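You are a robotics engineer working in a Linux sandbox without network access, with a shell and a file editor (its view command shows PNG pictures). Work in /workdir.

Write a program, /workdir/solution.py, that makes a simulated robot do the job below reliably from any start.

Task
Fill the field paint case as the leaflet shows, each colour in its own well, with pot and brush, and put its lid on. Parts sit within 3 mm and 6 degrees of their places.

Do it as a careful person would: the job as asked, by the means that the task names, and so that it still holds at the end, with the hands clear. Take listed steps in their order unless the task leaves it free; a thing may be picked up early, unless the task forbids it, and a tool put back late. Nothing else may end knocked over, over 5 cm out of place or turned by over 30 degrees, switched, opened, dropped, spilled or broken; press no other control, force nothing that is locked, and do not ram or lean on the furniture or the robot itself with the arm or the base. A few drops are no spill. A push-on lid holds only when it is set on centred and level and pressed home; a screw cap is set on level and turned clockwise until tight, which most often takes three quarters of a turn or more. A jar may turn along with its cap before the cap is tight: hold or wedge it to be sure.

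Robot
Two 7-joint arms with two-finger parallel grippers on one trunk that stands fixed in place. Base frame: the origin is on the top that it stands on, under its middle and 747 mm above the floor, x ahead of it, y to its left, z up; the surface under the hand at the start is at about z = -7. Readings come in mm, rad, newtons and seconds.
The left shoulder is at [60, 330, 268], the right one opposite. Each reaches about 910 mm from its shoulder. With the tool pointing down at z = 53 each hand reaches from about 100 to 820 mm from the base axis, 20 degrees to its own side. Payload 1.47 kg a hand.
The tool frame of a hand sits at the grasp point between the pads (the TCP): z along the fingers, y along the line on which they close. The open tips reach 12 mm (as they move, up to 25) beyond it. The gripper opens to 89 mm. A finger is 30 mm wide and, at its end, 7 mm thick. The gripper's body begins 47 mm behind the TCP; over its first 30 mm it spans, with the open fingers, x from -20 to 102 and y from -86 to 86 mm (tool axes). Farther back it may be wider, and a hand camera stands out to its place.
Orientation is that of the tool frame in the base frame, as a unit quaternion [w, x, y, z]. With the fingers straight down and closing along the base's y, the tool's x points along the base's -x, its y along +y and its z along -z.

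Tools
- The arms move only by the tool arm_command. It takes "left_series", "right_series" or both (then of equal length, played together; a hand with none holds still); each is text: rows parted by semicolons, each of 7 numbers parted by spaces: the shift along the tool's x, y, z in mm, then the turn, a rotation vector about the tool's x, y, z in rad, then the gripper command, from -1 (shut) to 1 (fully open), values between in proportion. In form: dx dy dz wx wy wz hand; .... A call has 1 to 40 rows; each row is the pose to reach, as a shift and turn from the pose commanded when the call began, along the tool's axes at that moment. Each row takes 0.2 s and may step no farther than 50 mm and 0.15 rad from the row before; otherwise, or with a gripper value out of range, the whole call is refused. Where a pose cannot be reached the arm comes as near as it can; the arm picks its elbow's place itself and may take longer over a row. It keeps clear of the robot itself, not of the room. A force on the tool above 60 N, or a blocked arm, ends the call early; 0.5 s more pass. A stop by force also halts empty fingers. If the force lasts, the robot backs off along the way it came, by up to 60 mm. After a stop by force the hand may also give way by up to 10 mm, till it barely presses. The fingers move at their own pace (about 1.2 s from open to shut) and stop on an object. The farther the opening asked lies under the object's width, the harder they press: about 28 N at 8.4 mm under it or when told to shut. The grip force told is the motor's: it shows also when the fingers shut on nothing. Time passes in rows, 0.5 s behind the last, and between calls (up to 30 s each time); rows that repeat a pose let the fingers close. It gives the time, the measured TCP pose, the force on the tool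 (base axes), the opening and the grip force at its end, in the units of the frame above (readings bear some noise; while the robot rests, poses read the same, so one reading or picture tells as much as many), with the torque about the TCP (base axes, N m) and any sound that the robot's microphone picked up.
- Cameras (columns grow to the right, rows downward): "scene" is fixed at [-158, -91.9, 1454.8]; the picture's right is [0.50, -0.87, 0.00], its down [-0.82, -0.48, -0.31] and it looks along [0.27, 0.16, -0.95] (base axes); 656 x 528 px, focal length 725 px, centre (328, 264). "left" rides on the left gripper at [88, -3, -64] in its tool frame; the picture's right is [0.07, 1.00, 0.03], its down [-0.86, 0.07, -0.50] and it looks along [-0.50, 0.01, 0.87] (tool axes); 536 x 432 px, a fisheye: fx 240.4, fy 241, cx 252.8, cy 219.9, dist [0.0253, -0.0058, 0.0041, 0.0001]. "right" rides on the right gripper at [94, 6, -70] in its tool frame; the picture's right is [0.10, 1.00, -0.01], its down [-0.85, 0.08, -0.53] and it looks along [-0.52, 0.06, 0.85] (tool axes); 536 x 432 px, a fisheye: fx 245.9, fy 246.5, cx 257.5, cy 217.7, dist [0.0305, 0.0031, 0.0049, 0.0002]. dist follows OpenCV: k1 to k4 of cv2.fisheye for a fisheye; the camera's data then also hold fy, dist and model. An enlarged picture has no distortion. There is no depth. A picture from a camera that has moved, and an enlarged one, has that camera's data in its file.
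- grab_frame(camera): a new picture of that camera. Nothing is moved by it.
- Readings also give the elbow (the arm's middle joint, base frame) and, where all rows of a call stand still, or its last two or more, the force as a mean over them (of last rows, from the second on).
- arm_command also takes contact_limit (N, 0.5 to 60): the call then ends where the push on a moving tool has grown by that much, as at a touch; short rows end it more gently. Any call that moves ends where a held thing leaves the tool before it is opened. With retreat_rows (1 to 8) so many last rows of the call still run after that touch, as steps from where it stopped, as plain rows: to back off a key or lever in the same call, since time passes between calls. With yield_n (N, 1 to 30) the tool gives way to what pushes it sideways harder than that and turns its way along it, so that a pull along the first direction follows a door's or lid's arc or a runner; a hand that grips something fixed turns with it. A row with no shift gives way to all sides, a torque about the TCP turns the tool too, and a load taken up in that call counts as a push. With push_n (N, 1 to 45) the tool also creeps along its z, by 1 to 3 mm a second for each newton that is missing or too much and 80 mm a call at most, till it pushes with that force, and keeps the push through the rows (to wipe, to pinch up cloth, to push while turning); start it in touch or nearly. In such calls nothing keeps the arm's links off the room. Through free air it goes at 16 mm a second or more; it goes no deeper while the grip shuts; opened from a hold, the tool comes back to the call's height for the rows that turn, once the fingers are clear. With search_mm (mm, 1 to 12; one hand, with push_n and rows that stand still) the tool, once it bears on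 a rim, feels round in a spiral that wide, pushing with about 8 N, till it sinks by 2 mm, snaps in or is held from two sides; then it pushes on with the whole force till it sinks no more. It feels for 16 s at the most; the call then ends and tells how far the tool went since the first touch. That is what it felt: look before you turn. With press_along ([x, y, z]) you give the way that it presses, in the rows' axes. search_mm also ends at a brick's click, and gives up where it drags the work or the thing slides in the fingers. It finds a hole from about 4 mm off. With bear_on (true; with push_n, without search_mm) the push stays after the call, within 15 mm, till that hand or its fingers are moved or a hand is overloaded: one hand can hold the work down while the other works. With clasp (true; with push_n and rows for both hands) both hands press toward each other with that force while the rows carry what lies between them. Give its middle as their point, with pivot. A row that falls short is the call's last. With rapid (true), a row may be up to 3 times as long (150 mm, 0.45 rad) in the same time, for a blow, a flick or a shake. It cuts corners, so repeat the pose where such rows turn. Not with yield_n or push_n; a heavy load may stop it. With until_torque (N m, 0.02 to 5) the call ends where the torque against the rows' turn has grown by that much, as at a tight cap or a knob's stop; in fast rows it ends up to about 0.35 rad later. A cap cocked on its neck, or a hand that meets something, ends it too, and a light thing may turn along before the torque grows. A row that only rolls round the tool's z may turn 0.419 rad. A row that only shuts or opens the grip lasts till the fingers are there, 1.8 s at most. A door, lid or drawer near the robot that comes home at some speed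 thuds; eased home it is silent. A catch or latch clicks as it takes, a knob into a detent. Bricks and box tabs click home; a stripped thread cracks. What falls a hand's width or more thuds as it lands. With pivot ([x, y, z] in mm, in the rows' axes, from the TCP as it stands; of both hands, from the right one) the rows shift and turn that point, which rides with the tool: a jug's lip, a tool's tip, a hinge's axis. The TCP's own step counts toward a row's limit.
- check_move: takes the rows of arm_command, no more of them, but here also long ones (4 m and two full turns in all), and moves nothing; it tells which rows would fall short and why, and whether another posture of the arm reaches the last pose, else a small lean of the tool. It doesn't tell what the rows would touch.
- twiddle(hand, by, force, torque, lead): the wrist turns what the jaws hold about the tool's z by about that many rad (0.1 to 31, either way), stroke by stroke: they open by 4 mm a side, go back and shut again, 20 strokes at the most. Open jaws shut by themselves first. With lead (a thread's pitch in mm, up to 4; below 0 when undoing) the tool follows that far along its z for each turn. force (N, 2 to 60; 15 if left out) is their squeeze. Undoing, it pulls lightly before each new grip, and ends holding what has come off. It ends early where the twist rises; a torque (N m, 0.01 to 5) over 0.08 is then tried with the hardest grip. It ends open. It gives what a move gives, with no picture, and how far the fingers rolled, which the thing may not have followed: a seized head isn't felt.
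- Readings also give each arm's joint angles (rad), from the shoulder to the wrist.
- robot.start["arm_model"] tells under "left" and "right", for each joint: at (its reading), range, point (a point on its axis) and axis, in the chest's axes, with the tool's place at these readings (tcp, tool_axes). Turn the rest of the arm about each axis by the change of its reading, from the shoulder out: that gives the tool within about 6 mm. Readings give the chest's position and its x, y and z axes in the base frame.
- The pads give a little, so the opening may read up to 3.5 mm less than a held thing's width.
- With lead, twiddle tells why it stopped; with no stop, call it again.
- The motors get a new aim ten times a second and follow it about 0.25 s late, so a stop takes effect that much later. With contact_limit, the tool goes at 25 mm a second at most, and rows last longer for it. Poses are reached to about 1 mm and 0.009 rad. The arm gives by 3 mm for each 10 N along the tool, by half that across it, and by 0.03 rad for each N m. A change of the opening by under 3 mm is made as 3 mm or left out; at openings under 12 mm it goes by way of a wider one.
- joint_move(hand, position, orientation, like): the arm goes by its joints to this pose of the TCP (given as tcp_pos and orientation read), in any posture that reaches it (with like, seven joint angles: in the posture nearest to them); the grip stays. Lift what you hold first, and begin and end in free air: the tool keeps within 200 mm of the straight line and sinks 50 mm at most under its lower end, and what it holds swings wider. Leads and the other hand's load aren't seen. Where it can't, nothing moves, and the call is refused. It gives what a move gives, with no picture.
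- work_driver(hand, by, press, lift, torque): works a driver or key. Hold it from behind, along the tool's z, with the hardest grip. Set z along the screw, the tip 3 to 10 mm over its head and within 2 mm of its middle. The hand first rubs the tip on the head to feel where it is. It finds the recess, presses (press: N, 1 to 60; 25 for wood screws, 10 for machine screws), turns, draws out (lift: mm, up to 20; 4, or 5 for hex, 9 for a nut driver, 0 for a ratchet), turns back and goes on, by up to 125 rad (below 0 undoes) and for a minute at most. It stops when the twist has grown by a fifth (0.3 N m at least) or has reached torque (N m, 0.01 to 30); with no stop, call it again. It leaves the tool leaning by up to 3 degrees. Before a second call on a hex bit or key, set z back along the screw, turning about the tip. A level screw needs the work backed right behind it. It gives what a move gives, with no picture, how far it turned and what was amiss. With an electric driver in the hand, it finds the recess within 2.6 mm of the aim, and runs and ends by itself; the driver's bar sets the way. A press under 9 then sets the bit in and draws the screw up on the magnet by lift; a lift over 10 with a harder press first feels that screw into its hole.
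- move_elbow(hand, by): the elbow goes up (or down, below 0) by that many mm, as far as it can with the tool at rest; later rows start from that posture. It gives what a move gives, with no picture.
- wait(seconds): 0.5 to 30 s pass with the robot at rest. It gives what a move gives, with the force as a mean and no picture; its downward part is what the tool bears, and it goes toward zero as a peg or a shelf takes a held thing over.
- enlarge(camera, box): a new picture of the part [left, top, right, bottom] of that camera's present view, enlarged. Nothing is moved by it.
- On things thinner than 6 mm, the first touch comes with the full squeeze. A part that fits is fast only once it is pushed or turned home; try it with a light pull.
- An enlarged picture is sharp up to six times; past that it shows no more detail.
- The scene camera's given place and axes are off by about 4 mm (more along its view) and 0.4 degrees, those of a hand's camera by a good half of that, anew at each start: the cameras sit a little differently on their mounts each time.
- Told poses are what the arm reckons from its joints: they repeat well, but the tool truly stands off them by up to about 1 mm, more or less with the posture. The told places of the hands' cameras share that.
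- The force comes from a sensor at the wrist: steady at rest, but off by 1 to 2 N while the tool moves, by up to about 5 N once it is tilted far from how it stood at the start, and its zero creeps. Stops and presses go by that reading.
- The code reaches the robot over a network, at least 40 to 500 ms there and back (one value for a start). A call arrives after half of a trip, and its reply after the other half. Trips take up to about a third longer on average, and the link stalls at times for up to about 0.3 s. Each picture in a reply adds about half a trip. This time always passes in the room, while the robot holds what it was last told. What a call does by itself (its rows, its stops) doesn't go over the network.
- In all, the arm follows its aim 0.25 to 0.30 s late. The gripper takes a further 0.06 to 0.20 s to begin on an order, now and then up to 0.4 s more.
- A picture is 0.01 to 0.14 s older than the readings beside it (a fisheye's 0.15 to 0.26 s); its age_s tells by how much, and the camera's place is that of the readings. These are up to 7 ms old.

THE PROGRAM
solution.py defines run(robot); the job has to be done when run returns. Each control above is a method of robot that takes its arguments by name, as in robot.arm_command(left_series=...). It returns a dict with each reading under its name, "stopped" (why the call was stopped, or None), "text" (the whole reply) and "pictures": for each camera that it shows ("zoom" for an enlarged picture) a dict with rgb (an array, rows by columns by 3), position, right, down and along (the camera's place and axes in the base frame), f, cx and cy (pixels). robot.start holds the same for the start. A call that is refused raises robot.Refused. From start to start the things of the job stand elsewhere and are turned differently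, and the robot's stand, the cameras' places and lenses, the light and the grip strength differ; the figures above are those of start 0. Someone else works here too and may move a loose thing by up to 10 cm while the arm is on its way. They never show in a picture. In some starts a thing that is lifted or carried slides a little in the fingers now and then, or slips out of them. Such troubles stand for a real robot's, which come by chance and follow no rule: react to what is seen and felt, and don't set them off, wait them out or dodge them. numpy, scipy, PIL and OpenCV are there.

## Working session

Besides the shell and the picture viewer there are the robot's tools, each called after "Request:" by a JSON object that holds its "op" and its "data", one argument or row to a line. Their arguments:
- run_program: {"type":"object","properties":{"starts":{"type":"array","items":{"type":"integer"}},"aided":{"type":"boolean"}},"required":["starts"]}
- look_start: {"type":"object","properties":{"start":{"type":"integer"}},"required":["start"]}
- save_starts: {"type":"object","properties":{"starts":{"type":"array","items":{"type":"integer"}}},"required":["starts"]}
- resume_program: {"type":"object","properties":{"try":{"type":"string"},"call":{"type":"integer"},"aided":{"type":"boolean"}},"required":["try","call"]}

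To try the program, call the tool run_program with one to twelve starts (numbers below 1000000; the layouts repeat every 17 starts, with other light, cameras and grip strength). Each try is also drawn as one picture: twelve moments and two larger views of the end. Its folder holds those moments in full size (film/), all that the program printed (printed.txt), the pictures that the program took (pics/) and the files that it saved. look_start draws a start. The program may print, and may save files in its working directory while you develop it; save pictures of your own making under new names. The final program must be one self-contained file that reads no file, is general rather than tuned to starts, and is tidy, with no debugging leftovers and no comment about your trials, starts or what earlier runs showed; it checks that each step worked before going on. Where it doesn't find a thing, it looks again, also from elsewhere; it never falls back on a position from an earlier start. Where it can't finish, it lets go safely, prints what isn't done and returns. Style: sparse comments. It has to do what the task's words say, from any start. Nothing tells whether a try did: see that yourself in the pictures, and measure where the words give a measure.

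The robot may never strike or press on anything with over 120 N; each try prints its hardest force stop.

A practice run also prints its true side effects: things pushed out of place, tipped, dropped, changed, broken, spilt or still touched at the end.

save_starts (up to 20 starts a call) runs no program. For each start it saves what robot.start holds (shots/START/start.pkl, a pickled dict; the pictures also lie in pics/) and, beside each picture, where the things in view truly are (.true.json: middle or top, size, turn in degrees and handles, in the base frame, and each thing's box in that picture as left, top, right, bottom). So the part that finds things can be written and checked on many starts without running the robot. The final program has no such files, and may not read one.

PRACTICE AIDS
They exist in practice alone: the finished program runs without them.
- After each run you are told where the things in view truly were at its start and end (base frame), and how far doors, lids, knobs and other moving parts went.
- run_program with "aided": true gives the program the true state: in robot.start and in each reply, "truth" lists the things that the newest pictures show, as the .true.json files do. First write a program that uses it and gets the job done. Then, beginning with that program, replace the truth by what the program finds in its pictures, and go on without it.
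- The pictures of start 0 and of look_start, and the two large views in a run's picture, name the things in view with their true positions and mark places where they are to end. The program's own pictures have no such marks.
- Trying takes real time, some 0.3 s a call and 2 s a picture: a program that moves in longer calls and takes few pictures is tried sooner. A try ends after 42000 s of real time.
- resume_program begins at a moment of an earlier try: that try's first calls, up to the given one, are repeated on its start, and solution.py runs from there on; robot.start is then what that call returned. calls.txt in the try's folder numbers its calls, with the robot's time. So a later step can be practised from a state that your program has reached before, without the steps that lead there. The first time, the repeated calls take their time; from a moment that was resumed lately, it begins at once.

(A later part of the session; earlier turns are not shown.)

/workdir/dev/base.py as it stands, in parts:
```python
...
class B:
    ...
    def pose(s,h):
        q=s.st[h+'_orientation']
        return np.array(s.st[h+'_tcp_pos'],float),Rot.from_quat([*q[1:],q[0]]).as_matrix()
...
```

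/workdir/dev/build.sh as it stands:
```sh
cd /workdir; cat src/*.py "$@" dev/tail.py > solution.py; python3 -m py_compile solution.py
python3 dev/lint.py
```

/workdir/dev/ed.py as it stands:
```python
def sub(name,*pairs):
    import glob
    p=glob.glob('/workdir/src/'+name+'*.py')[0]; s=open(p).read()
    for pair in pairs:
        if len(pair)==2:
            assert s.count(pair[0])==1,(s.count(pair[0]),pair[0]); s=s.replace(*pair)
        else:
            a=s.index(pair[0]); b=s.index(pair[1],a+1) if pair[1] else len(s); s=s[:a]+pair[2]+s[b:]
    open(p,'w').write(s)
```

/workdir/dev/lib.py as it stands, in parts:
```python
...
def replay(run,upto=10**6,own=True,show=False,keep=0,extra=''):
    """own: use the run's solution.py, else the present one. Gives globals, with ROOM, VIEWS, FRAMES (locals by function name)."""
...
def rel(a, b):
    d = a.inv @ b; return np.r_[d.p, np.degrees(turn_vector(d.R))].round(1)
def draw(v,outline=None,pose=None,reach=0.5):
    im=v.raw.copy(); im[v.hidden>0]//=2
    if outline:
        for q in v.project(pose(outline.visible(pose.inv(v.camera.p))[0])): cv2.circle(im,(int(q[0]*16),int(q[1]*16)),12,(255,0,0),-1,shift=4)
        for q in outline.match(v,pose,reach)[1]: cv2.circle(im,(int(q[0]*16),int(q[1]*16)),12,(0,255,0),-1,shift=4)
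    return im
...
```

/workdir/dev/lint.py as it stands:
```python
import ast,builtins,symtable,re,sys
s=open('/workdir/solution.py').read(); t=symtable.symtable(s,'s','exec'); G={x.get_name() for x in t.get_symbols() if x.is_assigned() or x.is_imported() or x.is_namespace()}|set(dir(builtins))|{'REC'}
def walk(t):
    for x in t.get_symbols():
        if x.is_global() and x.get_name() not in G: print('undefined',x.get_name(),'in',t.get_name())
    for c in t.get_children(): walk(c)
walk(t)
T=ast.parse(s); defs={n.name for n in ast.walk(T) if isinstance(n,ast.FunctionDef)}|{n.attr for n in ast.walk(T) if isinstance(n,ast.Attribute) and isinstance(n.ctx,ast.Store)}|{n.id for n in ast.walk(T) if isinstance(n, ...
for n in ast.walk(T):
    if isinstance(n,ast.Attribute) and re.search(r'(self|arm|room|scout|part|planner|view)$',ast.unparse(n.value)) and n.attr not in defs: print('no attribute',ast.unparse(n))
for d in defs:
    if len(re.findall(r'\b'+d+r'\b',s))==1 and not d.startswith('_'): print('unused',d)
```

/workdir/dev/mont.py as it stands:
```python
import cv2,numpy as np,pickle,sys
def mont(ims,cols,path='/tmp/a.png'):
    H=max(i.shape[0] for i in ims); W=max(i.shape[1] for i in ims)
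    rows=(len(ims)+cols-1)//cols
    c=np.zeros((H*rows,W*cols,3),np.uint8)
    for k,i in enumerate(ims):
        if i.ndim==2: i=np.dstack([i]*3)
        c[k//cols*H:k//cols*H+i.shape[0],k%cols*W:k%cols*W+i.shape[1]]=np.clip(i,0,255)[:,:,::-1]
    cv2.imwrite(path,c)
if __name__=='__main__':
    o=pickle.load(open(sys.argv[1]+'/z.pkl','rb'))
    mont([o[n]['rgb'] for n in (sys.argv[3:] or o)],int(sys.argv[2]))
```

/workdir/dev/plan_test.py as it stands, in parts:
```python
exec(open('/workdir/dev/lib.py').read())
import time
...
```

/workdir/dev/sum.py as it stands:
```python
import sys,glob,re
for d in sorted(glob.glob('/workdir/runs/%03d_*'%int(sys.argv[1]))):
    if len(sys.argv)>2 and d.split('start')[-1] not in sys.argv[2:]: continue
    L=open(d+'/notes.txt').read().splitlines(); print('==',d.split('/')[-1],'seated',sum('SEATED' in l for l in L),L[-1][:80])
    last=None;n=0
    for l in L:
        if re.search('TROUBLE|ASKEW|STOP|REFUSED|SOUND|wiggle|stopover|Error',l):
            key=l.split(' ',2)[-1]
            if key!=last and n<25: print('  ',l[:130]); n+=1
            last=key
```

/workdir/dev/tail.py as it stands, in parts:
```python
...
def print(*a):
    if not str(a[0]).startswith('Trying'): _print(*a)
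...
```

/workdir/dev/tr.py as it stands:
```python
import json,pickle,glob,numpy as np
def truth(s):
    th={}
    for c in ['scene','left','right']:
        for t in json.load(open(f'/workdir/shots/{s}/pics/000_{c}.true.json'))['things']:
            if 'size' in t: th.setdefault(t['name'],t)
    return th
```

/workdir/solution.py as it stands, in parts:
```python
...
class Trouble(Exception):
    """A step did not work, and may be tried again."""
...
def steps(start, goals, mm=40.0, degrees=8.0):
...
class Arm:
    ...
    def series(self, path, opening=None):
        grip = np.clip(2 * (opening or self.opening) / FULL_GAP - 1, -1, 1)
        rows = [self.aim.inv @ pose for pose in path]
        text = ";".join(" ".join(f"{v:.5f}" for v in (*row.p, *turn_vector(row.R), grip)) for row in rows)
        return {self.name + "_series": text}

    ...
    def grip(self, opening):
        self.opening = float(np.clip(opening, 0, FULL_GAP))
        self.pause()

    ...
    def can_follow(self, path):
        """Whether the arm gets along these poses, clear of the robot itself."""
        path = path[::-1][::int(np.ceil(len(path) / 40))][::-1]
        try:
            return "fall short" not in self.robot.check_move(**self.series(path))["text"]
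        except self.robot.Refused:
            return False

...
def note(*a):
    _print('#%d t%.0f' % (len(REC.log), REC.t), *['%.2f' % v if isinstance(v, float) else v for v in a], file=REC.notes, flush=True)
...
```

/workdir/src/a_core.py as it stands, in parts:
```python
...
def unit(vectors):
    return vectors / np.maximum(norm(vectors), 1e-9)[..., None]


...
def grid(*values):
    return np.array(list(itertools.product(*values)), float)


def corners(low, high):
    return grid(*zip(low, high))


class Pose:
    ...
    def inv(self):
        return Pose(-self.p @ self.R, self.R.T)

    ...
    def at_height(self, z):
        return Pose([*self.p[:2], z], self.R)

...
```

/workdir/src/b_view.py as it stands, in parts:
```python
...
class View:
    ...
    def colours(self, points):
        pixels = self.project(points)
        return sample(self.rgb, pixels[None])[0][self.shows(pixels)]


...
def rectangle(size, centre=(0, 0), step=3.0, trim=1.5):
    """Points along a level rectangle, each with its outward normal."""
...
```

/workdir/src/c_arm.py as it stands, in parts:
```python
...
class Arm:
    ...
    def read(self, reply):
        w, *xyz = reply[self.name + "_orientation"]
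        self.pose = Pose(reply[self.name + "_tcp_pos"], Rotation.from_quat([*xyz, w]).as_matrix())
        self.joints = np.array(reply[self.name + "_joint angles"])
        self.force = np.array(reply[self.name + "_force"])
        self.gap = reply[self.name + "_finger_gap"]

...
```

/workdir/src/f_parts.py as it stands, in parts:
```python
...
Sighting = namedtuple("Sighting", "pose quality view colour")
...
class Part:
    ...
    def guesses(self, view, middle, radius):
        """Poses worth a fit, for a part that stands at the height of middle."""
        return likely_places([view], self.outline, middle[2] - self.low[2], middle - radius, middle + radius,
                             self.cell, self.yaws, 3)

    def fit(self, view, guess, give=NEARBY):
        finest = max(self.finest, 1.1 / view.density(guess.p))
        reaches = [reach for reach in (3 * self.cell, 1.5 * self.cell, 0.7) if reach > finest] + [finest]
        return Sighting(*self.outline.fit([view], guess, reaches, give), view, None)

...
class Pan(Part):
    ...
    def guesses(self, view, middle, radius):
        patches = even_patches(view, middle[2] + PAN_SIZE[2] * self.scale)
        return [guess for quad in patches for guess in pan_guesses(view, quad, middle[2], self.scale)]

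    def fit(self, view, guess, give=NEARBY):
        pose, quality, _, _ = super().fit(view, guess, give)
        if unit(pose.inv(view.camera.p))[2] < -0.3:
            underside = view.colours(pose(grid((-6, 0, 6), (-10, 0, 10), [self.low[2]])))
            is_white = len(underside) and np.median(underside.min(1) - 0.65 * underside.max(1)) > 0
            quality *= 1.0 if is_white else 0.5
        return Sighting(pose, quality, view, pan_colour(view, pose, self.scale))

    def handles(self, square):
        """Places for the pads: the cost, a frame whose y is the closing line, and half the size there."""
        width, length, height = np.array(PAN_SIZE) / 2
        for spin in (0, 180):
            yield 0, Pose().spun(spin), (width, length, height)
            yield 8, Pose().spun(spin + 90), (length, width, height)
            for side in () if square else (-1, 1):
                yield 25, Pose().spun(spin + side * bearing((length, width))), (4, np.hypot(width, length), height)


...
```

```bash
cd /workdir && grep -n "^#7[7-9][0-9] \|^#80[0-9] " runs/026_start32/notes.txt | cut -c1-150; cat dev/pp.py; python3 dev/pp.py runs/026_start32 782
```

```text
302:#771 t1019 held pan 12 0.65 [-0.2 -0.1  0.1  1.1 -0.4  0.9] 33.60
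303:#772 t1019 case 0.84 [ 0.2 -0.2  0.2 -0.   0.  -0. ]
304:#775 t1028 insert pan 12 0.11 [-0.5  1.2  0.7] [ 0.6  0.1  0.1  0.1 -0.1  0.2]
305:#776 t1029 pressed 0.10 [-0.4  1.2  0.9] 33.60
306:#781 t1035 case 0.78 [ 0.2 -0.1  0.  -0.   0.  -0.1]
307:#782 t1035 exam pan 12 [263.91 -49.19  19.35] 0.74 168.20 [   1.1   -0.1   -0.3 -178.8    1.1   18.5]
308:#782 t1035 ASKEW pan 12 [ -1.1   0.1  -0.3   1.  168.2  -0.4]
309:#791 t1048 exam pan 12 [263.91 -48.12  19.03] 0.83 0.66 [ -0.1   0.3   0.8  -0.2 168.   -0.7]
310:#793 t1048 grip pan 12 right 15.08 33.51 5.00 [   2.     0.   -24.9   -0.    -0.  -180. ]
311:#799 t1056 case 0.84 [-0.7 -0.1 -0.6  0.   0.   0.3]
312:#800 t1056 exam pan 12 [263.97 -48.57  18.74] 0.82 0.75 [ 1.1  0.3  1.   0.1 -0.7 -0.9]
313:#800 t1056 SEATED pan 12 [-0.8 -0.3  0.7 -0.  -0.  -0.9]
314:#809 t1071 exam brush [401.19 109.46  12.84] 0.84 0.00 [ 3.2  3.   0.  -0.   0.  -0.7]
import pickle,sys,glob,cv2
sys.path.insert(0,'/workdir/dev'); from mont import mont
run=sys.argv[1]; st,log=pickle.load(open(run+'/log.pkl','rb'))
pics=sorted(glob.glob(run+'/pics/*_zoom.png'),key=lambda f:int(f.split('/')[-1].split('_')[0]))
idx=[i+1 for i,l in enumerate(log) if l[0]=='enlarge' and not isinstance(l[2],str)]
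ims=[]
for c in map(int,sys.argv[2:]):
    j=min(range(len(idx)),key=lambda j:abs(idx[j]-c)); im=cv2.imread(pics[j])[:,:,::-1].copy(); cv2.putText(im,str(idx[j]),(5,25),0,0.8,(255,255,0),2); ims.append(im)
mont(ims,min(3,len(ims)))
```

```bash
cd /workdir && cat > /tmp/t.py <<'E'
exec(open('/workdir/dev/lib.py').read())
G=replay('runs/026_start32',782,keep=782)
room=G['ROOM']; v=G['VIEWS'][782]; part=room.parts[11]
place=room.case@part.seat
foot = place.at_height(place(corners(part.low, part.high))[:, 2].min()).p
ims=[]
S=[part.fit(v,g) for g in [place,*part.guesses(v,foot,12)]]
for s in S: print(round(s.quality,2),round(s.pose.tilt),rel(place,s.pose),s.colour)
b=max(S,key=lambda s:s.quality)
mont([draw(v,part.outline,S[0].pose),draw(v,part.outline,b.pose)],2)
E
timeout 550 python3 /tmp/t.py
```

```text
Trying again: the left hand cannot get at the pan 4
Trying again: stopped in row 4 (left hand): the held thing left the tool; the commanded pose is now the measured one
Trying again: the left hand cannot get at the pan 10
end
0.74 1 [ 0.7  0.1  0.5  0.  -0.7 -0.8] [0.24 0.24 0.24]
0.23 76 [24.   2.2  3.7  0.3 75.9 -0.6] [1.28 1.28 1.3 ]
0.4 94 [  25.6    3.3    5.5 -127.4    0.5  118.4] [0.25 0.26 0.26]
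0.74 1 [ 0.7  0.1  0.5  0.  -0.7 -0.8] [0.24 0.24 0.24]
0.74 168 [ -1.1   0.1  -0.3   1.  168.2  -0.4] [0.7 0.7 0.7]
0.74 1 [ 0.7  0.1  0.5  0.  -0.7 -0.8] [0.24 0.24 0.24]
0.48 87 [-3.7  0.5  5.8  9.3 86.9 -0.6] [0.34 0.33 0.34]
0.36 90 [-3.1 -0.4  4.9 -9.5 89.  -0.9] [0.91 0.9  0.87]
0.42 82 [  -3.     0.4    4.5  118.    -0.9 -135.4] [0.76 0.81 0.84]
0.0 90 [-18.6 -32.7   4.7 -72.2  67.4  72.2] None
0.0 90 [-18.8 -30.1   4.7  66.4  71.1 -66.4] [0.25 0.33 0.54]
0.23 76 [23.9  2.3  3.7  0.4 75.9 -0.6] [1.28 1.29 1.31]
0.4 94 [  25.6    3.3    5.5 -127.5    0.5  118.5] [0.25 0.26 0.26]
0.74 1 [ 0.7  0.1  0.5  0.  -0.7 -0.8] [0.24 0.24 0.24]
0.74 168 [ -1.1   0.1  -0.3   1.  168.2  -0.4] [0.7 0.7 0.7]
0.74 1 [ 0.7  0.1  0.5  0.  -0.7 -0.8] [0.24 0.24 0.24]
0.29 85 [-2.9  0.8  6.  11.5 84.4 -1.6] [0.62 0.6  0.58]
0.36 90 [-3.1 -0.4  4.9 -9.6 89.  -0.9] [0.91 0.9  0.87]
0.42 82 [  -2.9   -0.6    4.5 -118.     0.8  135.4] [0.78 0.84 0.86]
0.0 90 [  -4.3  -29.1   10.6    4.2 -125.3 -125.3] None
0.0 90 [ -4.5 -26.5  10.6  90.    3.    3. ] [0.8  0.79 0.78]
```

View /tmp/a.png

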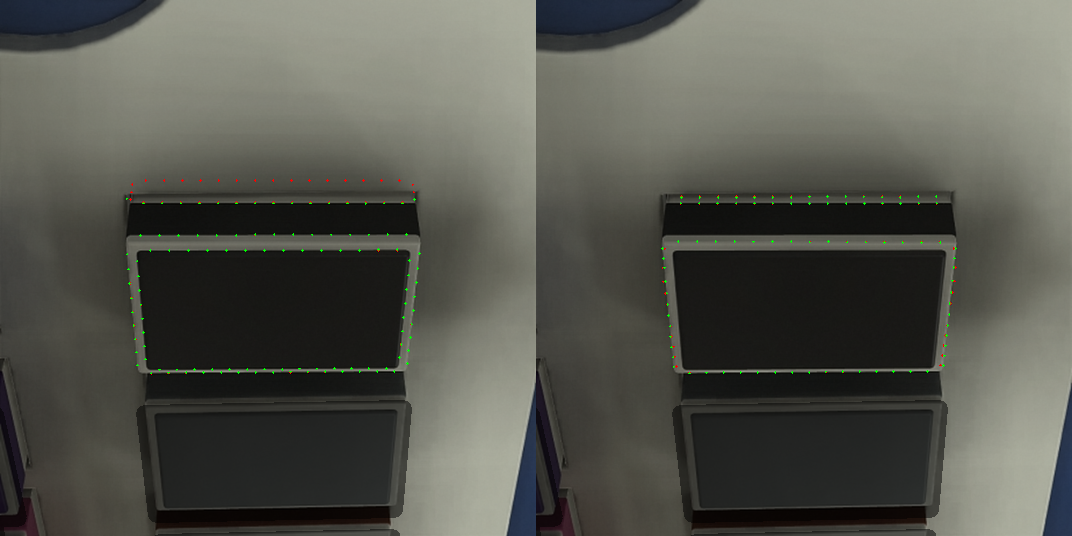

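```bash
cd /workdir && python3 - <<'E'
exec(open('/workdir/dev/ed.py').read())
sub('f',("        if unit(pose.inv(view.camera.p))[2] < -0.3:\n","        return Sighting(pose, quality, view, pan_colour",
"""        if unit(pose.inv(view.camera.p))[2] < -0.3 and not self.shows_underside(view, pose):
            quality *= 0.5
"""),
("""    def handles(self, square):
        \"\"\"Places for the pads""","""    def shows_underside(self, view, pose):
        \"\"\"The underside has no colour, and is as light as its border.\"\"\"
        middle = view.colours(pose(grid((-6, 0, 6), (-10, 0, 10), [self.low[2]])))
        ring = [point - 0.5 * out + self.low * Z for point, out in rectangle(2 * self.high[:2])]
        border = view.colours(pose(ring))
        return len(middle) and len(border) and np.median(middle.min(1) - 0.65 * middle.max(1)) > 0 \\
            and np.median(middle) > 0.75 * np.median(border)

    def handles(self, square):
        \"\"\"Places for the pads"""))
E
sh dev/build.sh; grep -h "assign" runs/02[456]_*/notes.txt | awk '{for(i=1;i<=NF;i++) if($i ~ /\]$/){print $(i+1), $(i+2); break}}' | awk '$1>120' | head -30; grep -l "assign.*\] 1[5-8][0-9]\.[0-9][0-9] " runs/02*/notes.txt
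```

```text
(no output)
```

```bash
cd /workdir && grep -h "assign" runs/026_start32/notes.txt | head -3;  grep -c "exam pan.*\] 0\.[5-9][0-9] 1[5-8][0-9]\.[0-9][0-9] " runs/0[12]*/notes.txt | grep -v ":0" | tr '\n' ' '; echo; grep "exam pan.*\] 0\.[6-9][0-9] 1[5-8][0-9]\.[0-9][0-9] " runs/02*/notes.txt | cut -c1-130 | head -30
```

```text
#152 t176 assign pan 9 [184.25 313.48  13.13] 0.00 0.78 [0.92 0.78 0.56] [0.79 0.71 0.54]
#152 t176 assign pan 1 [288.04 333.16  13.13] 0.00 0.73 [1.04 0.88 0.23] [0.92 0.83 0.33]
#152 t176 assign pan 12 [234.06 365.47   8.03] 22.19 0.85 [0.24 0.23 0.24] [0.3  0.3  0.32]
runs/012_start14/notes.txt:3 runs/013_start1/notes.txt:10 runs/013_start14/notes.txt:12 runs/014_start0/notes.txt:3 runs/014_start6/notes.txt:6 runs/016_start0/notes.txt:4 runs/016_start12/notes.txt:1 runs/016_start4/notes.txt:1 runs/016_start6/notes.txt:1 runs/018_start13/notes.txt:4 runs/018_start2/notes.txt:2 runs/018_start7/notes.txt:1 runs/019_start1/notes.txt:2 runs/019_start13/notes.txt:3 runs/019_start2/notes.txt:5 runs/021_start1/notes.txt:2 runs/021_start13/notes.txt:2 runs/021_start2/notes.txt:3 runs/022_start0/notes.txt:3 runs/022_start1/notes.txt:2 runs/022_start2/notes.txt:1 runs/022_start3/notes.txt:2 runs/022_start4/notes.txt:1 runs/022_start5/notes.txt:2 runs/023_start10/notes.txt:1 runs/023_start11/notes.txt:1 runs/023_start12/notes.txt:2 runs/023_start6/notes.txt:1 runs/023_start8/notes.txt:1 runs/023_start9/notes.txt:3 runs/024_start14/notes.txt:1 runs/024_start15/notes.txt:5 runs/024_start16/notes.txt:2 runs/024_start7/notes.txt:1 runs/024_start8/notes.txt:1 runs/024_start9/notes.txt:2 runs/025_start17/notes.txt:2 runs/025_start18/notes.txt:2 runs/025_start28/notes.txt:2 runs/025_start7/notes.txt:1 runs/026_start20/notes.txt:1 runs/026_start21/notes.txt:2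 runs/026_start22/notes.txt:3 runs/026_start23/notes.txt:1 runs/026_start25/notes.txt:1 runs/026_start26/notes.txt:1 runs/026_start27/notes.txt:1 runs/026_start29/notes.txt:2 runs/026_start31/notes.txt:2 runs/026_start32/notes.txt:3 runs/026_start33/notes.txt:1 runs/026_start34/notes.txt:2 
runs/023_start9/notes.txt:#860 t1236 exam pan 2 [362.   -17.75  -1.24] 0.66 173.74 [-14.3   2.2  44.4  85.1  -6.5  -4.6]
runs/024_start15/notes.txt:#744 t978 exam pan 12 [264.48 -44.92  18.93] 0.74 168.85 [   1.2   -0.7   -0.9 -178.3   -1.1   17.4]
runs/026_start32/notes.txt:#782 t1035 exam pan 12 [263.91 -49.19  19.35] 0.74 168.20 [   1.1   -0.1   -0.3 -178.8    1.1   18.5]
```

```bash
cd /workdir; grep "exam pan.*\] 0\.[6-9][0-9] 1[3-8][0-9]\.[0-9][0-9] " runs/01*/notes.txt | cut -c1-130 | head -20; grep -h "assign" runs/02[3456]_*/notes.txt | sed 's/.*assign pan [0-9]* \[[^]]*\] //' | awk '{printf "%d\n", $1/10}' | sort -n | uniq -c
```

```text
runs/014_start0/notes.txt:#117 t132 exam pan 12 [  85.47 -120.78   16.53] 0.60 166.32 [-1.8  0.   2.4 74.3  6.4 -6.8]
    344 0
      4 1
      6 2
      4 3
      1 4
      1 9
```

```bash
cd /workdir; head -20 dev/exp4.py dev/exp5.py dev/exp6.py | cut -c1-170
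```

```text
==> dev/exp4.py <==
def run(robot):
    room = Room([Arm(robot, n) for n in ('right', 'left')]); scout = Scout(room)
    scout.find_case()
    first, second = sorted(room.arms, key=lambda arm: abs(norm((room.case.p - arm.shoulder)[:2]) - 430))
    scout.calibrate(first); scout.calibrate(second, room.scale); s = room.scale
    plan = scout.read_leaflet()
    room.parts = [Pan(k, s) for k in range(12)] + [Brush(s), Pot(s), Lid(s)]
    pans = scout.survey()
    print(len(pans), [p.name for p in room.parts if not p.lost])
    globals().update(locals())

==> dev/exp5.py <==

def run(robot):
    job = Job(robot); room = job.room
    job.scout.find_case()
    for arm in room.arms: job.scout.park(arm)
    out = []
    for gap in (88, 40):
      for arm in room.arms: arm.grip(gap)
      for arm, d, lean, cam, roll in itertools.product(room.arms, (-18, 39, 70, 96, 129), (10, 20, 30, 40, 50), (1, -1), (0, 15, -15)):
        if lean > 30 and cam == 1 or (roll and (gap == 88 or d == 39)): continue
        R = about(Z, d) @ about(Y, lean) @ about(X, roll) @ about(Z, 90 + 90 * cam) @ FINGERS_DOWN
        pose = Pose([122, -254, -4 + 15 * np.sin(np.radians(lean))], R).backed(23)
        out.append((gap, arm.name, d, lean, cam, roll, arm.solve(pose), robot.check_move(**arm.series([pose]))["text"]))
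    import pickle; pickle.dump(out, open('out.pkl', 'wb'))

==> dev/exp6.py <==

def work(self):
    self.prepare()
    for part in self.room.parts[8:9] + self.room.parts[12:]:
        self.put_in(part)
    for arm in self.room.arms:
        self.scout.park(arm)
Job.work = work
```

Request:
{"op": "run_program", "data": {
  "starts": [23,21,24,35,36,14],
  "aided": true
}}

```text
start 23: the program ran to its end; ended at 784 s after 795 calls; force stops 0; side effects: none; picture: runs/027_start23/film.png
truly, at the start (base frame, mm): large yellow paint pan middle [266.0, 201.0, 12.0], turned 113.0 degrees; large orange paint pan middle [206.0, -156.0, 12.0], turned 120.0 degrees; large red paint pan middle [149.0, 224.0, 2.0], turned -162.0 degrees; large pink paint pan middle [174.0, -10.0, 2.0], turned 100.0 degrees; large purple paint pan middle [399.0, 300.0, 12.0], turned -177.0 degrees; large blue paint pan middle [191.0, -296.0, 12.0], turned 123.0 degrees; large teal paint pan middle [380.0, 235.0, 12.0], turned 73.0 degrees; large green paint pan middle [117.0, -144.0, 2.0], turned -98.0 degrees; large beige paint pan middle [355.0, 327.0, 12.0], turned 118.0 degrees; large brown paint pan middle [130.0, 141.0, 2.0], turned 81.0 degrees; large grey paint pan middle [158.0, -100.0, 2.0], turned 157.0 degrees; large black paint pan middle [180.0, -251.0, 12.0], turned 76.0 degrees; steel water pot middle [557.0, 233.0, 17.0], turned 74.0 degrees; red travel brush middle [456.0, 96.0, 18.0], turned -100.0 degrees; paint case lid middle [392.0, -293.0, 21.0], turned -99.0 degrees; paint case leaflet middle [636.0, -73.0, 128.0], turned -99.0 degrees
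truly, at the end (base frame, mm): large yellow paint pan middle [364.0, 110.0, 17.0], turned 80.0 degrees; large orange paint pan middle [359.0, 84.0, 17.0], turned 80.0 degrees; large red paint pan middle [354.0, 56.0, 17.0], turned -100.0 degrees; large pink paint pan middle [350.0, 29.0, 17.0], turned -100.0 degrees; large purple paint pan middle [345.0, 2.0, 17.0], turned 80.0 degrees; large blue paint pan middle [340.0, -24.0, 17.0], turned -100.0 degrees; large teal paint pan middle [314.0, 119.0, 17.0], turned 80.0 degrees; large green paint pan middle [309.0, 92.0, 17.0], turned -100.0 degrees; large beige paint pan middle [303.0, 65.0, 17.0], turned 81.0 degrees; large brown paint pan middle [298.0, 38.0, 17.0], turned 80.0 degrees; large grey paint pan middle [294.0, 12.0, 17.0], turned -100.0 degrees; large black paint pan middle [289.0, -16.0, 17.0], turned 80.0 degrees; steel water pot middle [306.0, -69.0, 21.0], turned 5.0 degrees; red travel brush middle [260.0, 60.0, 17.0], turned -100.0 degrees; paint case lid middle [305.0, 18.0, 43.0], turned -100.0 degrees; folded teal t-shirt middle [247.0, 711.0, 27.0], turned -99.0 degrees
Done: the case is filled and its lid is on.
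real 785 s, cpu 34 s, 285 MB

start 21: the program ran to its end; ended at 723 s after 702 calls; force stops 0; side effects: none; picture: runs/027_start21/film.png
truly, at the start (base frame, mm): large yellow paint pan middle [389.0, 401.0, 0.0], turned 159.0 degrees; large orange paint pan middle [370.0, 269.0, 10.0], turned 69.0 degrees; large red paint pan middle [217.0, 200.0, 0.0], turned 163.0 degrees; large pink paint pan middle [230.0, -280.0, 10.0], turned 127.0 degrees; large purple paint pan middle [60.0, -137.0, 0.0], turned -80.0 degrees; large blue paint pan middle [188.0, 126.0, 0.0], turned -58.0 degrees; large teal paint pan middle [249.0, -357.0, 10.0], turned 13.0 degrees; large green paint pan middle [229.0, -167.0, 10.0], turned -103.0 degrees; large beige paint pan middle [119.0, -155.0, 0.0], turned -150.0 degrees; large brown paint pan middle [298.0, 346.0, 10.0], turned -120.0 degrees; large grey paint pan middle [192.0, 24.0, 0.0], turned 75.0 degrees; large black paint pan middle [395.0, 308.0, 10.0], turned 151.0 degrees; steel water pot middle [528.0, 263.0, 14.0], turned -63.0 degrees; red travel brush middle [450.0, 114.0, 15.0], turned 83.0 degrees; paint case lid middle [408.0, -262.0, 19.0], turned 83.0 degrees; paint case leaflet middle [626.0, -124.0, 127.0], turned -97.0 degrees
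truly, at the end (base frame, mm): large yellow paint pan middle [362.0, 114.0, 15.0], turned 84.0 degrees; large orange paint pan middle [359.0, 88.0, 15.0], turned -96.0 degrees; large red paint pan middle [356.0, 61.0, 15.0], turned -96.0 degrees; large pink paint pan middle [354.0, 35.0, 15.0], turned 85.0 degrees; large purple paint pan middle [351.0, 9.0, 15.0], turned -96.0 degrees; large blue paint pan middle [349.0, -17.0, 15.0], turned -96.0 degrees; large teal paint pan middle [313.0, 118.0, 15.0], turned -96.0 degrees; large green paint pan middle [310.0, 92.0, 15.0], turned -96.0 degrees; large beige paint pan middle [307.0, 67.0, 15.0], turned -96.0 degrees; large brown paint pan middle [305.0, 41.0, 15.0], turned 84.0 degrees; large grey paint pan middle [301.0, 14.0, 15.0], turned 84.0 degrees; large black paint pan middle [299.0, -12.0, 15.0], turned 84.0 degrees; steel water pot middle [318.0, -63.0, 19.0], turned -126.0 degrees; red travel brush middle [266.0, 57.0, 15.0], turned -96.0 degrees; paint case lid middle [311.0, 22.0, 40.0], turned 84.0 degrees; folded teal t-shirt middle [213.0, 722.0, 25.0], turned -96.0 degrees
Done: the case is filled and its lid is on.
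real 713 s, cpu 24 s, 283 MB

start 24: the program ran to its end; ended at 1037 s after 805 calls; force stops 0; side effects: none; picture: runs/027_start24/film.png
truly, at the start (base frame, mm): large yellow paint pan middle [250.0, -118.0, 14.0], turned -150.0 degrees; large orange paint pan middle [351.0, 185.0, 14.0], turned -164.0 degrees; large red paint pan middle [186.0, 141.0, 3.0], turned 89.0 degrees; large pink paint pan middle [34.0, -211.0, 3.0], turned 149.0 degrees; large purple paint pan middle [168.0, -264.0, 14.0], turned -35.0 degrees; large blue paint pan middle [333.0, 239.0, 14.0], turned 141.0 degrees; large teal paint pan middle [315.0, 348.0, 14.0], turned 84.0 degrees; large beige paint pan middle [89.0, -92.0, 3.0], turned -151.0 degrees; large brown paint pan middle [224.0, -277.0, 14.0], turned -140.0 degrees; large grey paint pan middle [425.0, 338.0, 14.0], turned -114.0 degrees; large black paint pan middle [278.0, 248.0, 14.0], turned -95.0 degrees; steel water pot middle [492.0, 179.0, 18.0], turned 5.0 degrees; red travel brush middle [438.0, 106.0, 19.0], turned -101.0 degrees; paint case lid middle [360.0, -276.0, 22.0], turned -109.0 degrees; paint case leaflet middle [614.0, -66.0, 130.0], turned -101.0 degrees; field paint case middle [290.0, 30.0, 21.0], turned -101.0 degrees
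truly, at the end (base frame, mm): large yellow paint pan middle [347.0, 117.0, 18.0], turned 80.0 degrees; large orange paint pan middle [343.0, 91.0, 18.0], turned 80.0 degrees; large red paint pan middle [338.0, 66.0, 18.0], turned 80.0 degrees; large pink paint pan middle [333.0, 40.0, 18.0], turned 80.0 degrees; large purple paint pan middle [329.0, 14.0, 18.0], turned -100.0 degrees; large blue paint pan middle [324.0, -12.0, 18.0], turned 80.0 degrees; large teal paint pan middle [299.0, 126.0, 18.0], turned 80.0 degrees; large green paint pan middle [294.0, 100.0, 18.0], turned -100.0 degrees; large beige paint pan middle [290.0, 75.0, 18.0], turned -100.0 degrees; large brown paint pan middle [285.0, 49.0, 18.0], turned 80.0 degrees; large grey paint pan middle [280.0, 23.0, 18.0], turned -100.0 degrees; large black paint pan middle [276.0, -3.0, 18.0], turned -100.0 degrees; steel water pot middle [291.0, -55.0, 22.0], turned -2.0 degrees; red travel brush middle [248.0, 68.0, 18.0], turned -100.0 degrees; paint case lid middle [290.0, 30.0, 43.0], turned -100.0 degrees; folded teal t-shirt middle [242.0, 729.0, 29.0], turned -100.0 degrees
Done: the case is filled and its lid is on.
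real 954 s, cpu 31 s, 282 MB

start 35: the program ran to its end; ended at 888 s after 820 calls; force stops 0; side effects: none; picture: runs/027_start35/film.png
truly, at the start (base frame, mm): large yellow paint pan middle [306.0, 667.0, 7.0], turned 85.0 degrees; large orange paint pan middle [97.0, 122.0, 2.0], turned -118.0 degrees; large red paint pan middle [198.0, -51.0, 13.0], turned -71.0 degrees; large pink paint pan middle [286.0, 15.0, 13.0], turned 97.0 degrees; large purple paint pan middle [250.0, 134.0, 13.0], turned 126.0 degrees; large blue paint pan middle [362.0, 630.0, 13.0], turned 10.0 degrees; large teal paint pan middle [137.0, 482.0, 2.0], turned 35.0 degrees; large green paint pan middle [266.0, 522.0, 13.0], turned 5.0 degrees; large beige paint pan middle [331.0, 493.0, 13.0], turned 39.0 degrees; large brown paint pan middle [247.0, 673.0, 7.0], turned 75.0 degrees; large grey paint pan middle [141.0, 28.0, 2.0], turned -73.0 degrees; large black paint pan middle [249.0, -85.0, 13.0], turned 15.0 degrees; steel water pot middle [459.0, 550.0, 17.0], turned 59.0 degrees; red travel brush middle [441.0, 396.0, 14.0], turned 102.0 degrees; paint case lid middle [404.0, 31.0, 22.0], turned 92.0 degrees; folded teal t-shirt middle [157.0, 993.0, 27.0], turned -93.0 degrees
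truly, at the end (base frame, mm): large yellow paint pan middle [334.0, 402.0, 17.0], turned 86.0 degrees; large orange paint pan middle [332.0, 376.0, 17.0], turned -94.0 degrees; large red paint pan middle [330.0, 349.0, 17.0], turned 86.0 degrees; large pink paint pan middle [329.0, 322.0, 17.0], turned -94.0 degrees; large purple paint pan middle [327.0, 295.0, 17.0], turned 86.0 degrees; large blue paint pan middle [325.0, 268.0, 17.0], turned -94.0 degrees; large teal paint pan middle [283.0, 406.0, 17.0], turned 86.0 degrees; large green paint pan middle [281.0, 379.0, 17.0], turned 86.0 degrees; large beige paint pan middle [280.0, 352.0, 17.0], turned 86.0 degrees; large brown paint pan middle [278.0, 325.0, 17.0], turned 86.0 degrees; large grey paint pan middle [276.0, 298.0, 17.0], turned -94.0 degrees; large black paint pan middle [274.0, 271.0, 17.0], turned 86.0 degrees; steel water pot middle [295.0, 219.0, 22.0], turned -96.0 degrees; red travel brush middle [237.0, 342.0, 17.0], turned -94.0 degrees; paint case lid middle [287.0, 306.0, 43.0], turned 86.0 degrees; teal t-shirt middle [422.0, 863.0, 26.0], its own corners (two of the hem, then the upper outer ends) [[346.0, 889.0, -2.0], [409.0, 835.0, 1.0], [404.0, 779.0, -3.0], [374.0, 956.0, -3.0]], the middle of its top edge [518.0, 831.0, 5.0], 18% lying open
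Done: the case is filled and its lid is on.
real 882 s, cpu 32 s, 288 MB

start 36: the program ran to its end; ended at 839 s after 739 calls; force stops 0; side effects: none; picture: runs/027_start36/film.png
truly, at the start (base frame, mm): large yellow paint pan middle [209.0, 156.0, 10.0], turned 174.0 degrees; large orange paint pan middle [253.0, -380.0, 10.0], turned 28.0 degrees; large red paint pan middle [147.0, -2.0, -1.0], turned 49.0 degrees; large pink paint pan middle [282.0, -361.0, 10.0], turned 32.0 degrees; large purple paint pan middle [137.0, -413.0, -1.0], turned 120.0 degrees; large blue paint pan middle [252.0, -437.0, 10.0], turned -86.0 degrees; large teal paint pan middle [168.0, 57.0, -1.0], turned -141.0 degrees; large green paint pan middle [172.0, -139.0, -1.0], turned -1.0 degrees; large beige paint pan middle [122.0, -254.0, -1.0], turned -51.0 degrees; large brown paint pan middle [250.0, 67.0, 10.0], turned 173.0 degrees; large grey paint pan middle [370.0, 129.0, 10.0], turned -135.0 degrees; large black paint pan middle [275.0, 264.0, 6.0], turned -3.0 degrees; steel water pot middle [451.0, 125.0, 14.0], turned -134.0 degrees; red travel brush middle [417.0, 19.0, 15.0], turned -86.0 degrees; paint case lid middle [432.0, -353.0, 19.0], turned 102.0 degrees; paint work board middle [359.0, -125.0, 4.0], turned -86.0 degrees
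truly, at the end (base frame, mm): large yellow paint pan middle [334.0, 8.0, 15.0], turned 94.0 degrees; large orange paint pan middle [336.0, -19.0, 15.0], turned 94.0 degrees; large red paint pan middle [337.0, -46.0, 15.0], turned 94.0 degrees; large pink paint pan middle [339.0, -72.0, 15.0], turned 94.0 degrees; large purple paint pan middle [341.0, -99.0, 15.0], turned -86.0 degrees; large blue paint pan middle [343.0, -126.0, 15.0], turned 94.0 degrees; large teal paint pan middle [283.0, 4.0, 15.0], turned -86.0 degrees; large green paint pan middle [285.0, -22.0, 15.0], turned -86.0 degrees; large beige paint pan middle [287.0, -49.0, 15.0], turned -86.0 degrees; large brown paint pan middle [289.0, -76.0, 15.0], turned 94.0 degrees; large grey paint pan middle [290.0, -103.0, 15.0], turned 94.0 degrees; large black paint pan middle [292.0, -129.0, 15.0], turned -86.0 degrees; steel water pot middle [321.0, -178.0, 19.0], turned -135.0 degrees; red travel brush middle [246.0, -66.0, 15.0], turned -86.0 degrees; paint case lid middle [300.0, -93.0, 40.0], turned 94.0 degrees; teal t-shirt middle [345.0, 475.0, 23.0], its own corners (two of the hem, then the upper outer ends) [[267.0, 491.0, -5.0], [336.0, 446.0, -2.0], [339.0, 389.0, -6.0], [284.0, 560.0, -6.0]], the middle of its top edge [445.0, 457.0, 2.0], 18% lying open
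Done: the case is filled and its lid is on.
real 809 s, cpu 28 s, 283 MB

start 14: the program ran to its end; ended at 967 s after 744 calls; force stops 0; side effects: none; picture: runs/027_start14/film.png
truly, at the start (base frame, mm): large yellow paint pan middle [130.0, 566.0, 3.0], turned 106.0 degrees; large orange paint pan middle [106.0, 87.0, 3.0], turned -110.0 degrees; large red paint pan middle [292.0, 179.0, 13.0], turned -144.0 degrees; large pink paint pan middle [365.0, 661.0, 13.0], turned 175.0 degrees; large purple paint pan middle [273.0, 676.0, 13.0], turned -148.0 degrees; large blue paint pan middle [194.0, 523.0, 3.0], turned 76.0 degrees; large teal paint pan middle [258.0, 133.0, 13.0], turned -42.0 degrees; large green paint pan middle [258.0, 612.0, 13.0], turned 161.0 degrees; large beige paint pan middle [156.0, 206.0, 3.0], turned -1.0 degrees; large brown paint pan middle [299.0, 18.0, 13.0], turned 103.0 degrees; large grey paint pan middle [231.0, 77.0, 13.0], turned 177.0 degrees; large black paint pan middle [277.0, 517.0, 13.0], turned 92.0 degrees; steel water pot middle [483.0, 527.0, 17.0], turned 129.0 degrees; red travel brush middle [440.0, 449.0, 18.0], turned 89.0 degrees; paint case lid middle [425.0, 61.0, 22.0], turned 99.0 degrees; paint case leaflet middle [642.0, 307.0, 130.0], turned -91.0 degrees
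truly, at the end (base frame, mm): large yellow paint pan middle [350.0, 441.0, 18.0], turned 88.0 degrees; large orange paint pan middle [350.0, 414.0, 18.0], turned -92.0 degrees; large red paint pan middle [349.0, 388.0, 18.0], turned -91.0 degrees; large pink paint pan middle [348.0, 361.0, 18.0], turned -92.0 degrees; large purple paint pan middle [347.0, 335.0, 18.0], turned -92.0 degrees; large blue paint pan middle [346.0, 309.0, 18.0], turned 89.0 degrees; large teal paint pan middle [300.0, 442.0, 18.0], turned 88.0 degrees; large green paint pan middle [300.0, 416.0, 18.0], turned -92.0 degrees; large beige paint pan middle [299.0, 390.0, 18.0], turned -92.0 degrees; large brown paint pan middle [298.0, 363.0, 18.0], turned -91.0 degrees; large grey paint pan middle [298.0, 336.0, 18.0], turned -92.0 degrees; large black paint pan middle [297.0, 310.0, 18.0], turned -91.0 degrees; steel water pot middle [319.0, 260.0, 22.0], turned 38.0 degrees; red travel brush middle [258.0, 377.0, 18.0], turned -92.0 degrees; paint case lid middle [307.0, 344.0, 43.0], turned 88.0 degrees; field paint case middle [307.0, 345.0, 21.0], turned -92.0 degrees
Done: the case is filled and its lid is on.
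real 899 s, cpu 30 s, 290 MB
```

```bash
cd /workdir && cp solution.py dev/sol_027.py; python3 dev/sum.py 27 | cut -c1-120; grep -h "STOP.*left the tool" runs/02[2-7]_*/notes.txt | wc -l; ls -d runs/02[2-7]_* | wc -l
cat > dev/exp7.py <<'E'

_rng = None
_glide = Arm.glide
def glide(self, poses, *onward):
    global _rng
    if _rng is None: _rng = np.random.default_rng(int(abs(self.rest_pose.p.sum()) * 100))
    part = self.part
    if part and onward and not getattr(part, 'dropped', False):
        path = steps(self.aim, [*poses, *onward], mm=35)
        if len(path) <= 38 and self.can_follow(path):
            part.dropped = True
            if isinstance(part, Pan) and _rng.random() < 0.4:
                return _glide(self, poses, *onward)
            k = max(1, int(len(path) * _rng.uniform(0.35, 1.0)))
            path += [path[-1]] * 2
            key = self.name + '_series'
            text = self.series(path[:k], 0.001)[key] + ';' + self.series(path[k:k + 2], self.width + 10)[key]
            self.read(self.robot.arm_command(**{key: text})); self.aim = path[k + 1]
            note('FORCED DROP', part.name, path[k].p)
            self.grip(0)
            raise Trouble('forced drop of ' + part.name)
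    return _glide(self, poses, *onward)
Arm.glide = glide
E
sh dev/build.sh dev/exp7.py
```

```text
== 027_start14 seated 15 #741 t962 SEATED lid [ 0.6  0.   1.  -0.  -0.  -0. ]
   #346 t437 stopover [323.46 562.75  35.63] 180.00 0.43
   #474 t611 stopover [266.17 165.51  36.6 ] 170.00 0.90
== 027_start21 seated 15 #698 t718 SEATED lid [ 0.4  0.4  0.7 -0.  -0.   0. ]
   #500 t507 stopover [ 247.7  -144.86   30.34] 180.00 0.50
== 027_start23 seated 15 #791 t779 SEATED lid [-0.   0.3  0.2 -0.  -0.   0. ]
   #163 t143 TROUBLE the pan 1 is not where it was
   #279 t243 stopover [280.94 215.24  36.27] 160.00 0.56
   #427 t406 stopover [ 266.86 -162.55   39.21] 160.00 8.33
   #650 t643 TROUBLE the left hand fell short
== 027_start24 seated 15 #801 t1031 SEATED lid [-0.5 -0.2  0.5 -0.  -0.  -0. ]
   #165 t191 TROUBLE the pan 1 is not where it was
   #307 t378 stopover [ 210.74 -188.96   40.42] 160.00 0.77
   #408 t502 stopover [ 215.45 -204.82   38.84] 162.00 0.43
== 027_start35 seated 15 #816 t883 SEATED lid [-0.5  1.   1.1 -0.  -0.  -0. ]
   #375 t396 stopover [279.49 604.91  36.88] 170.00 0.24
   #497 t525 stopover [273.69 619.91  39.18] 158.00 3.19
   #585 t629 TROUBLE the fingers missed the pan 12
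   #601 t643 TROUBLE the pan 12 is not where it was
   #708 t771 STOP stopped in row 9 (left hand): the held thing left the tool; the commanded pose is now the measured one
   #708 t771 TROUBLE stopped in row 9 (left hand): the held thing left the tool; the commanded pose is now the measured 
   #796 t856 wiggle 5.47 [-3.1 -1.5 13.2] [-0.7 -1.9  5.5 -0.   0.1 -0.2]
   #796 t856 TROUBLE the lid did not go in
== 027_start36 seated 15 #735 t834 SEATED lid [-2.1  2.2  0.6 -0.  -0.   0. ]
   #307 t339 stopover [ 309.31 -478.63   36.66] 160.00 8.85
   #472 t530 stopover [ 279.67 -277.3    36.83] 160.00 0.57
10
42
```

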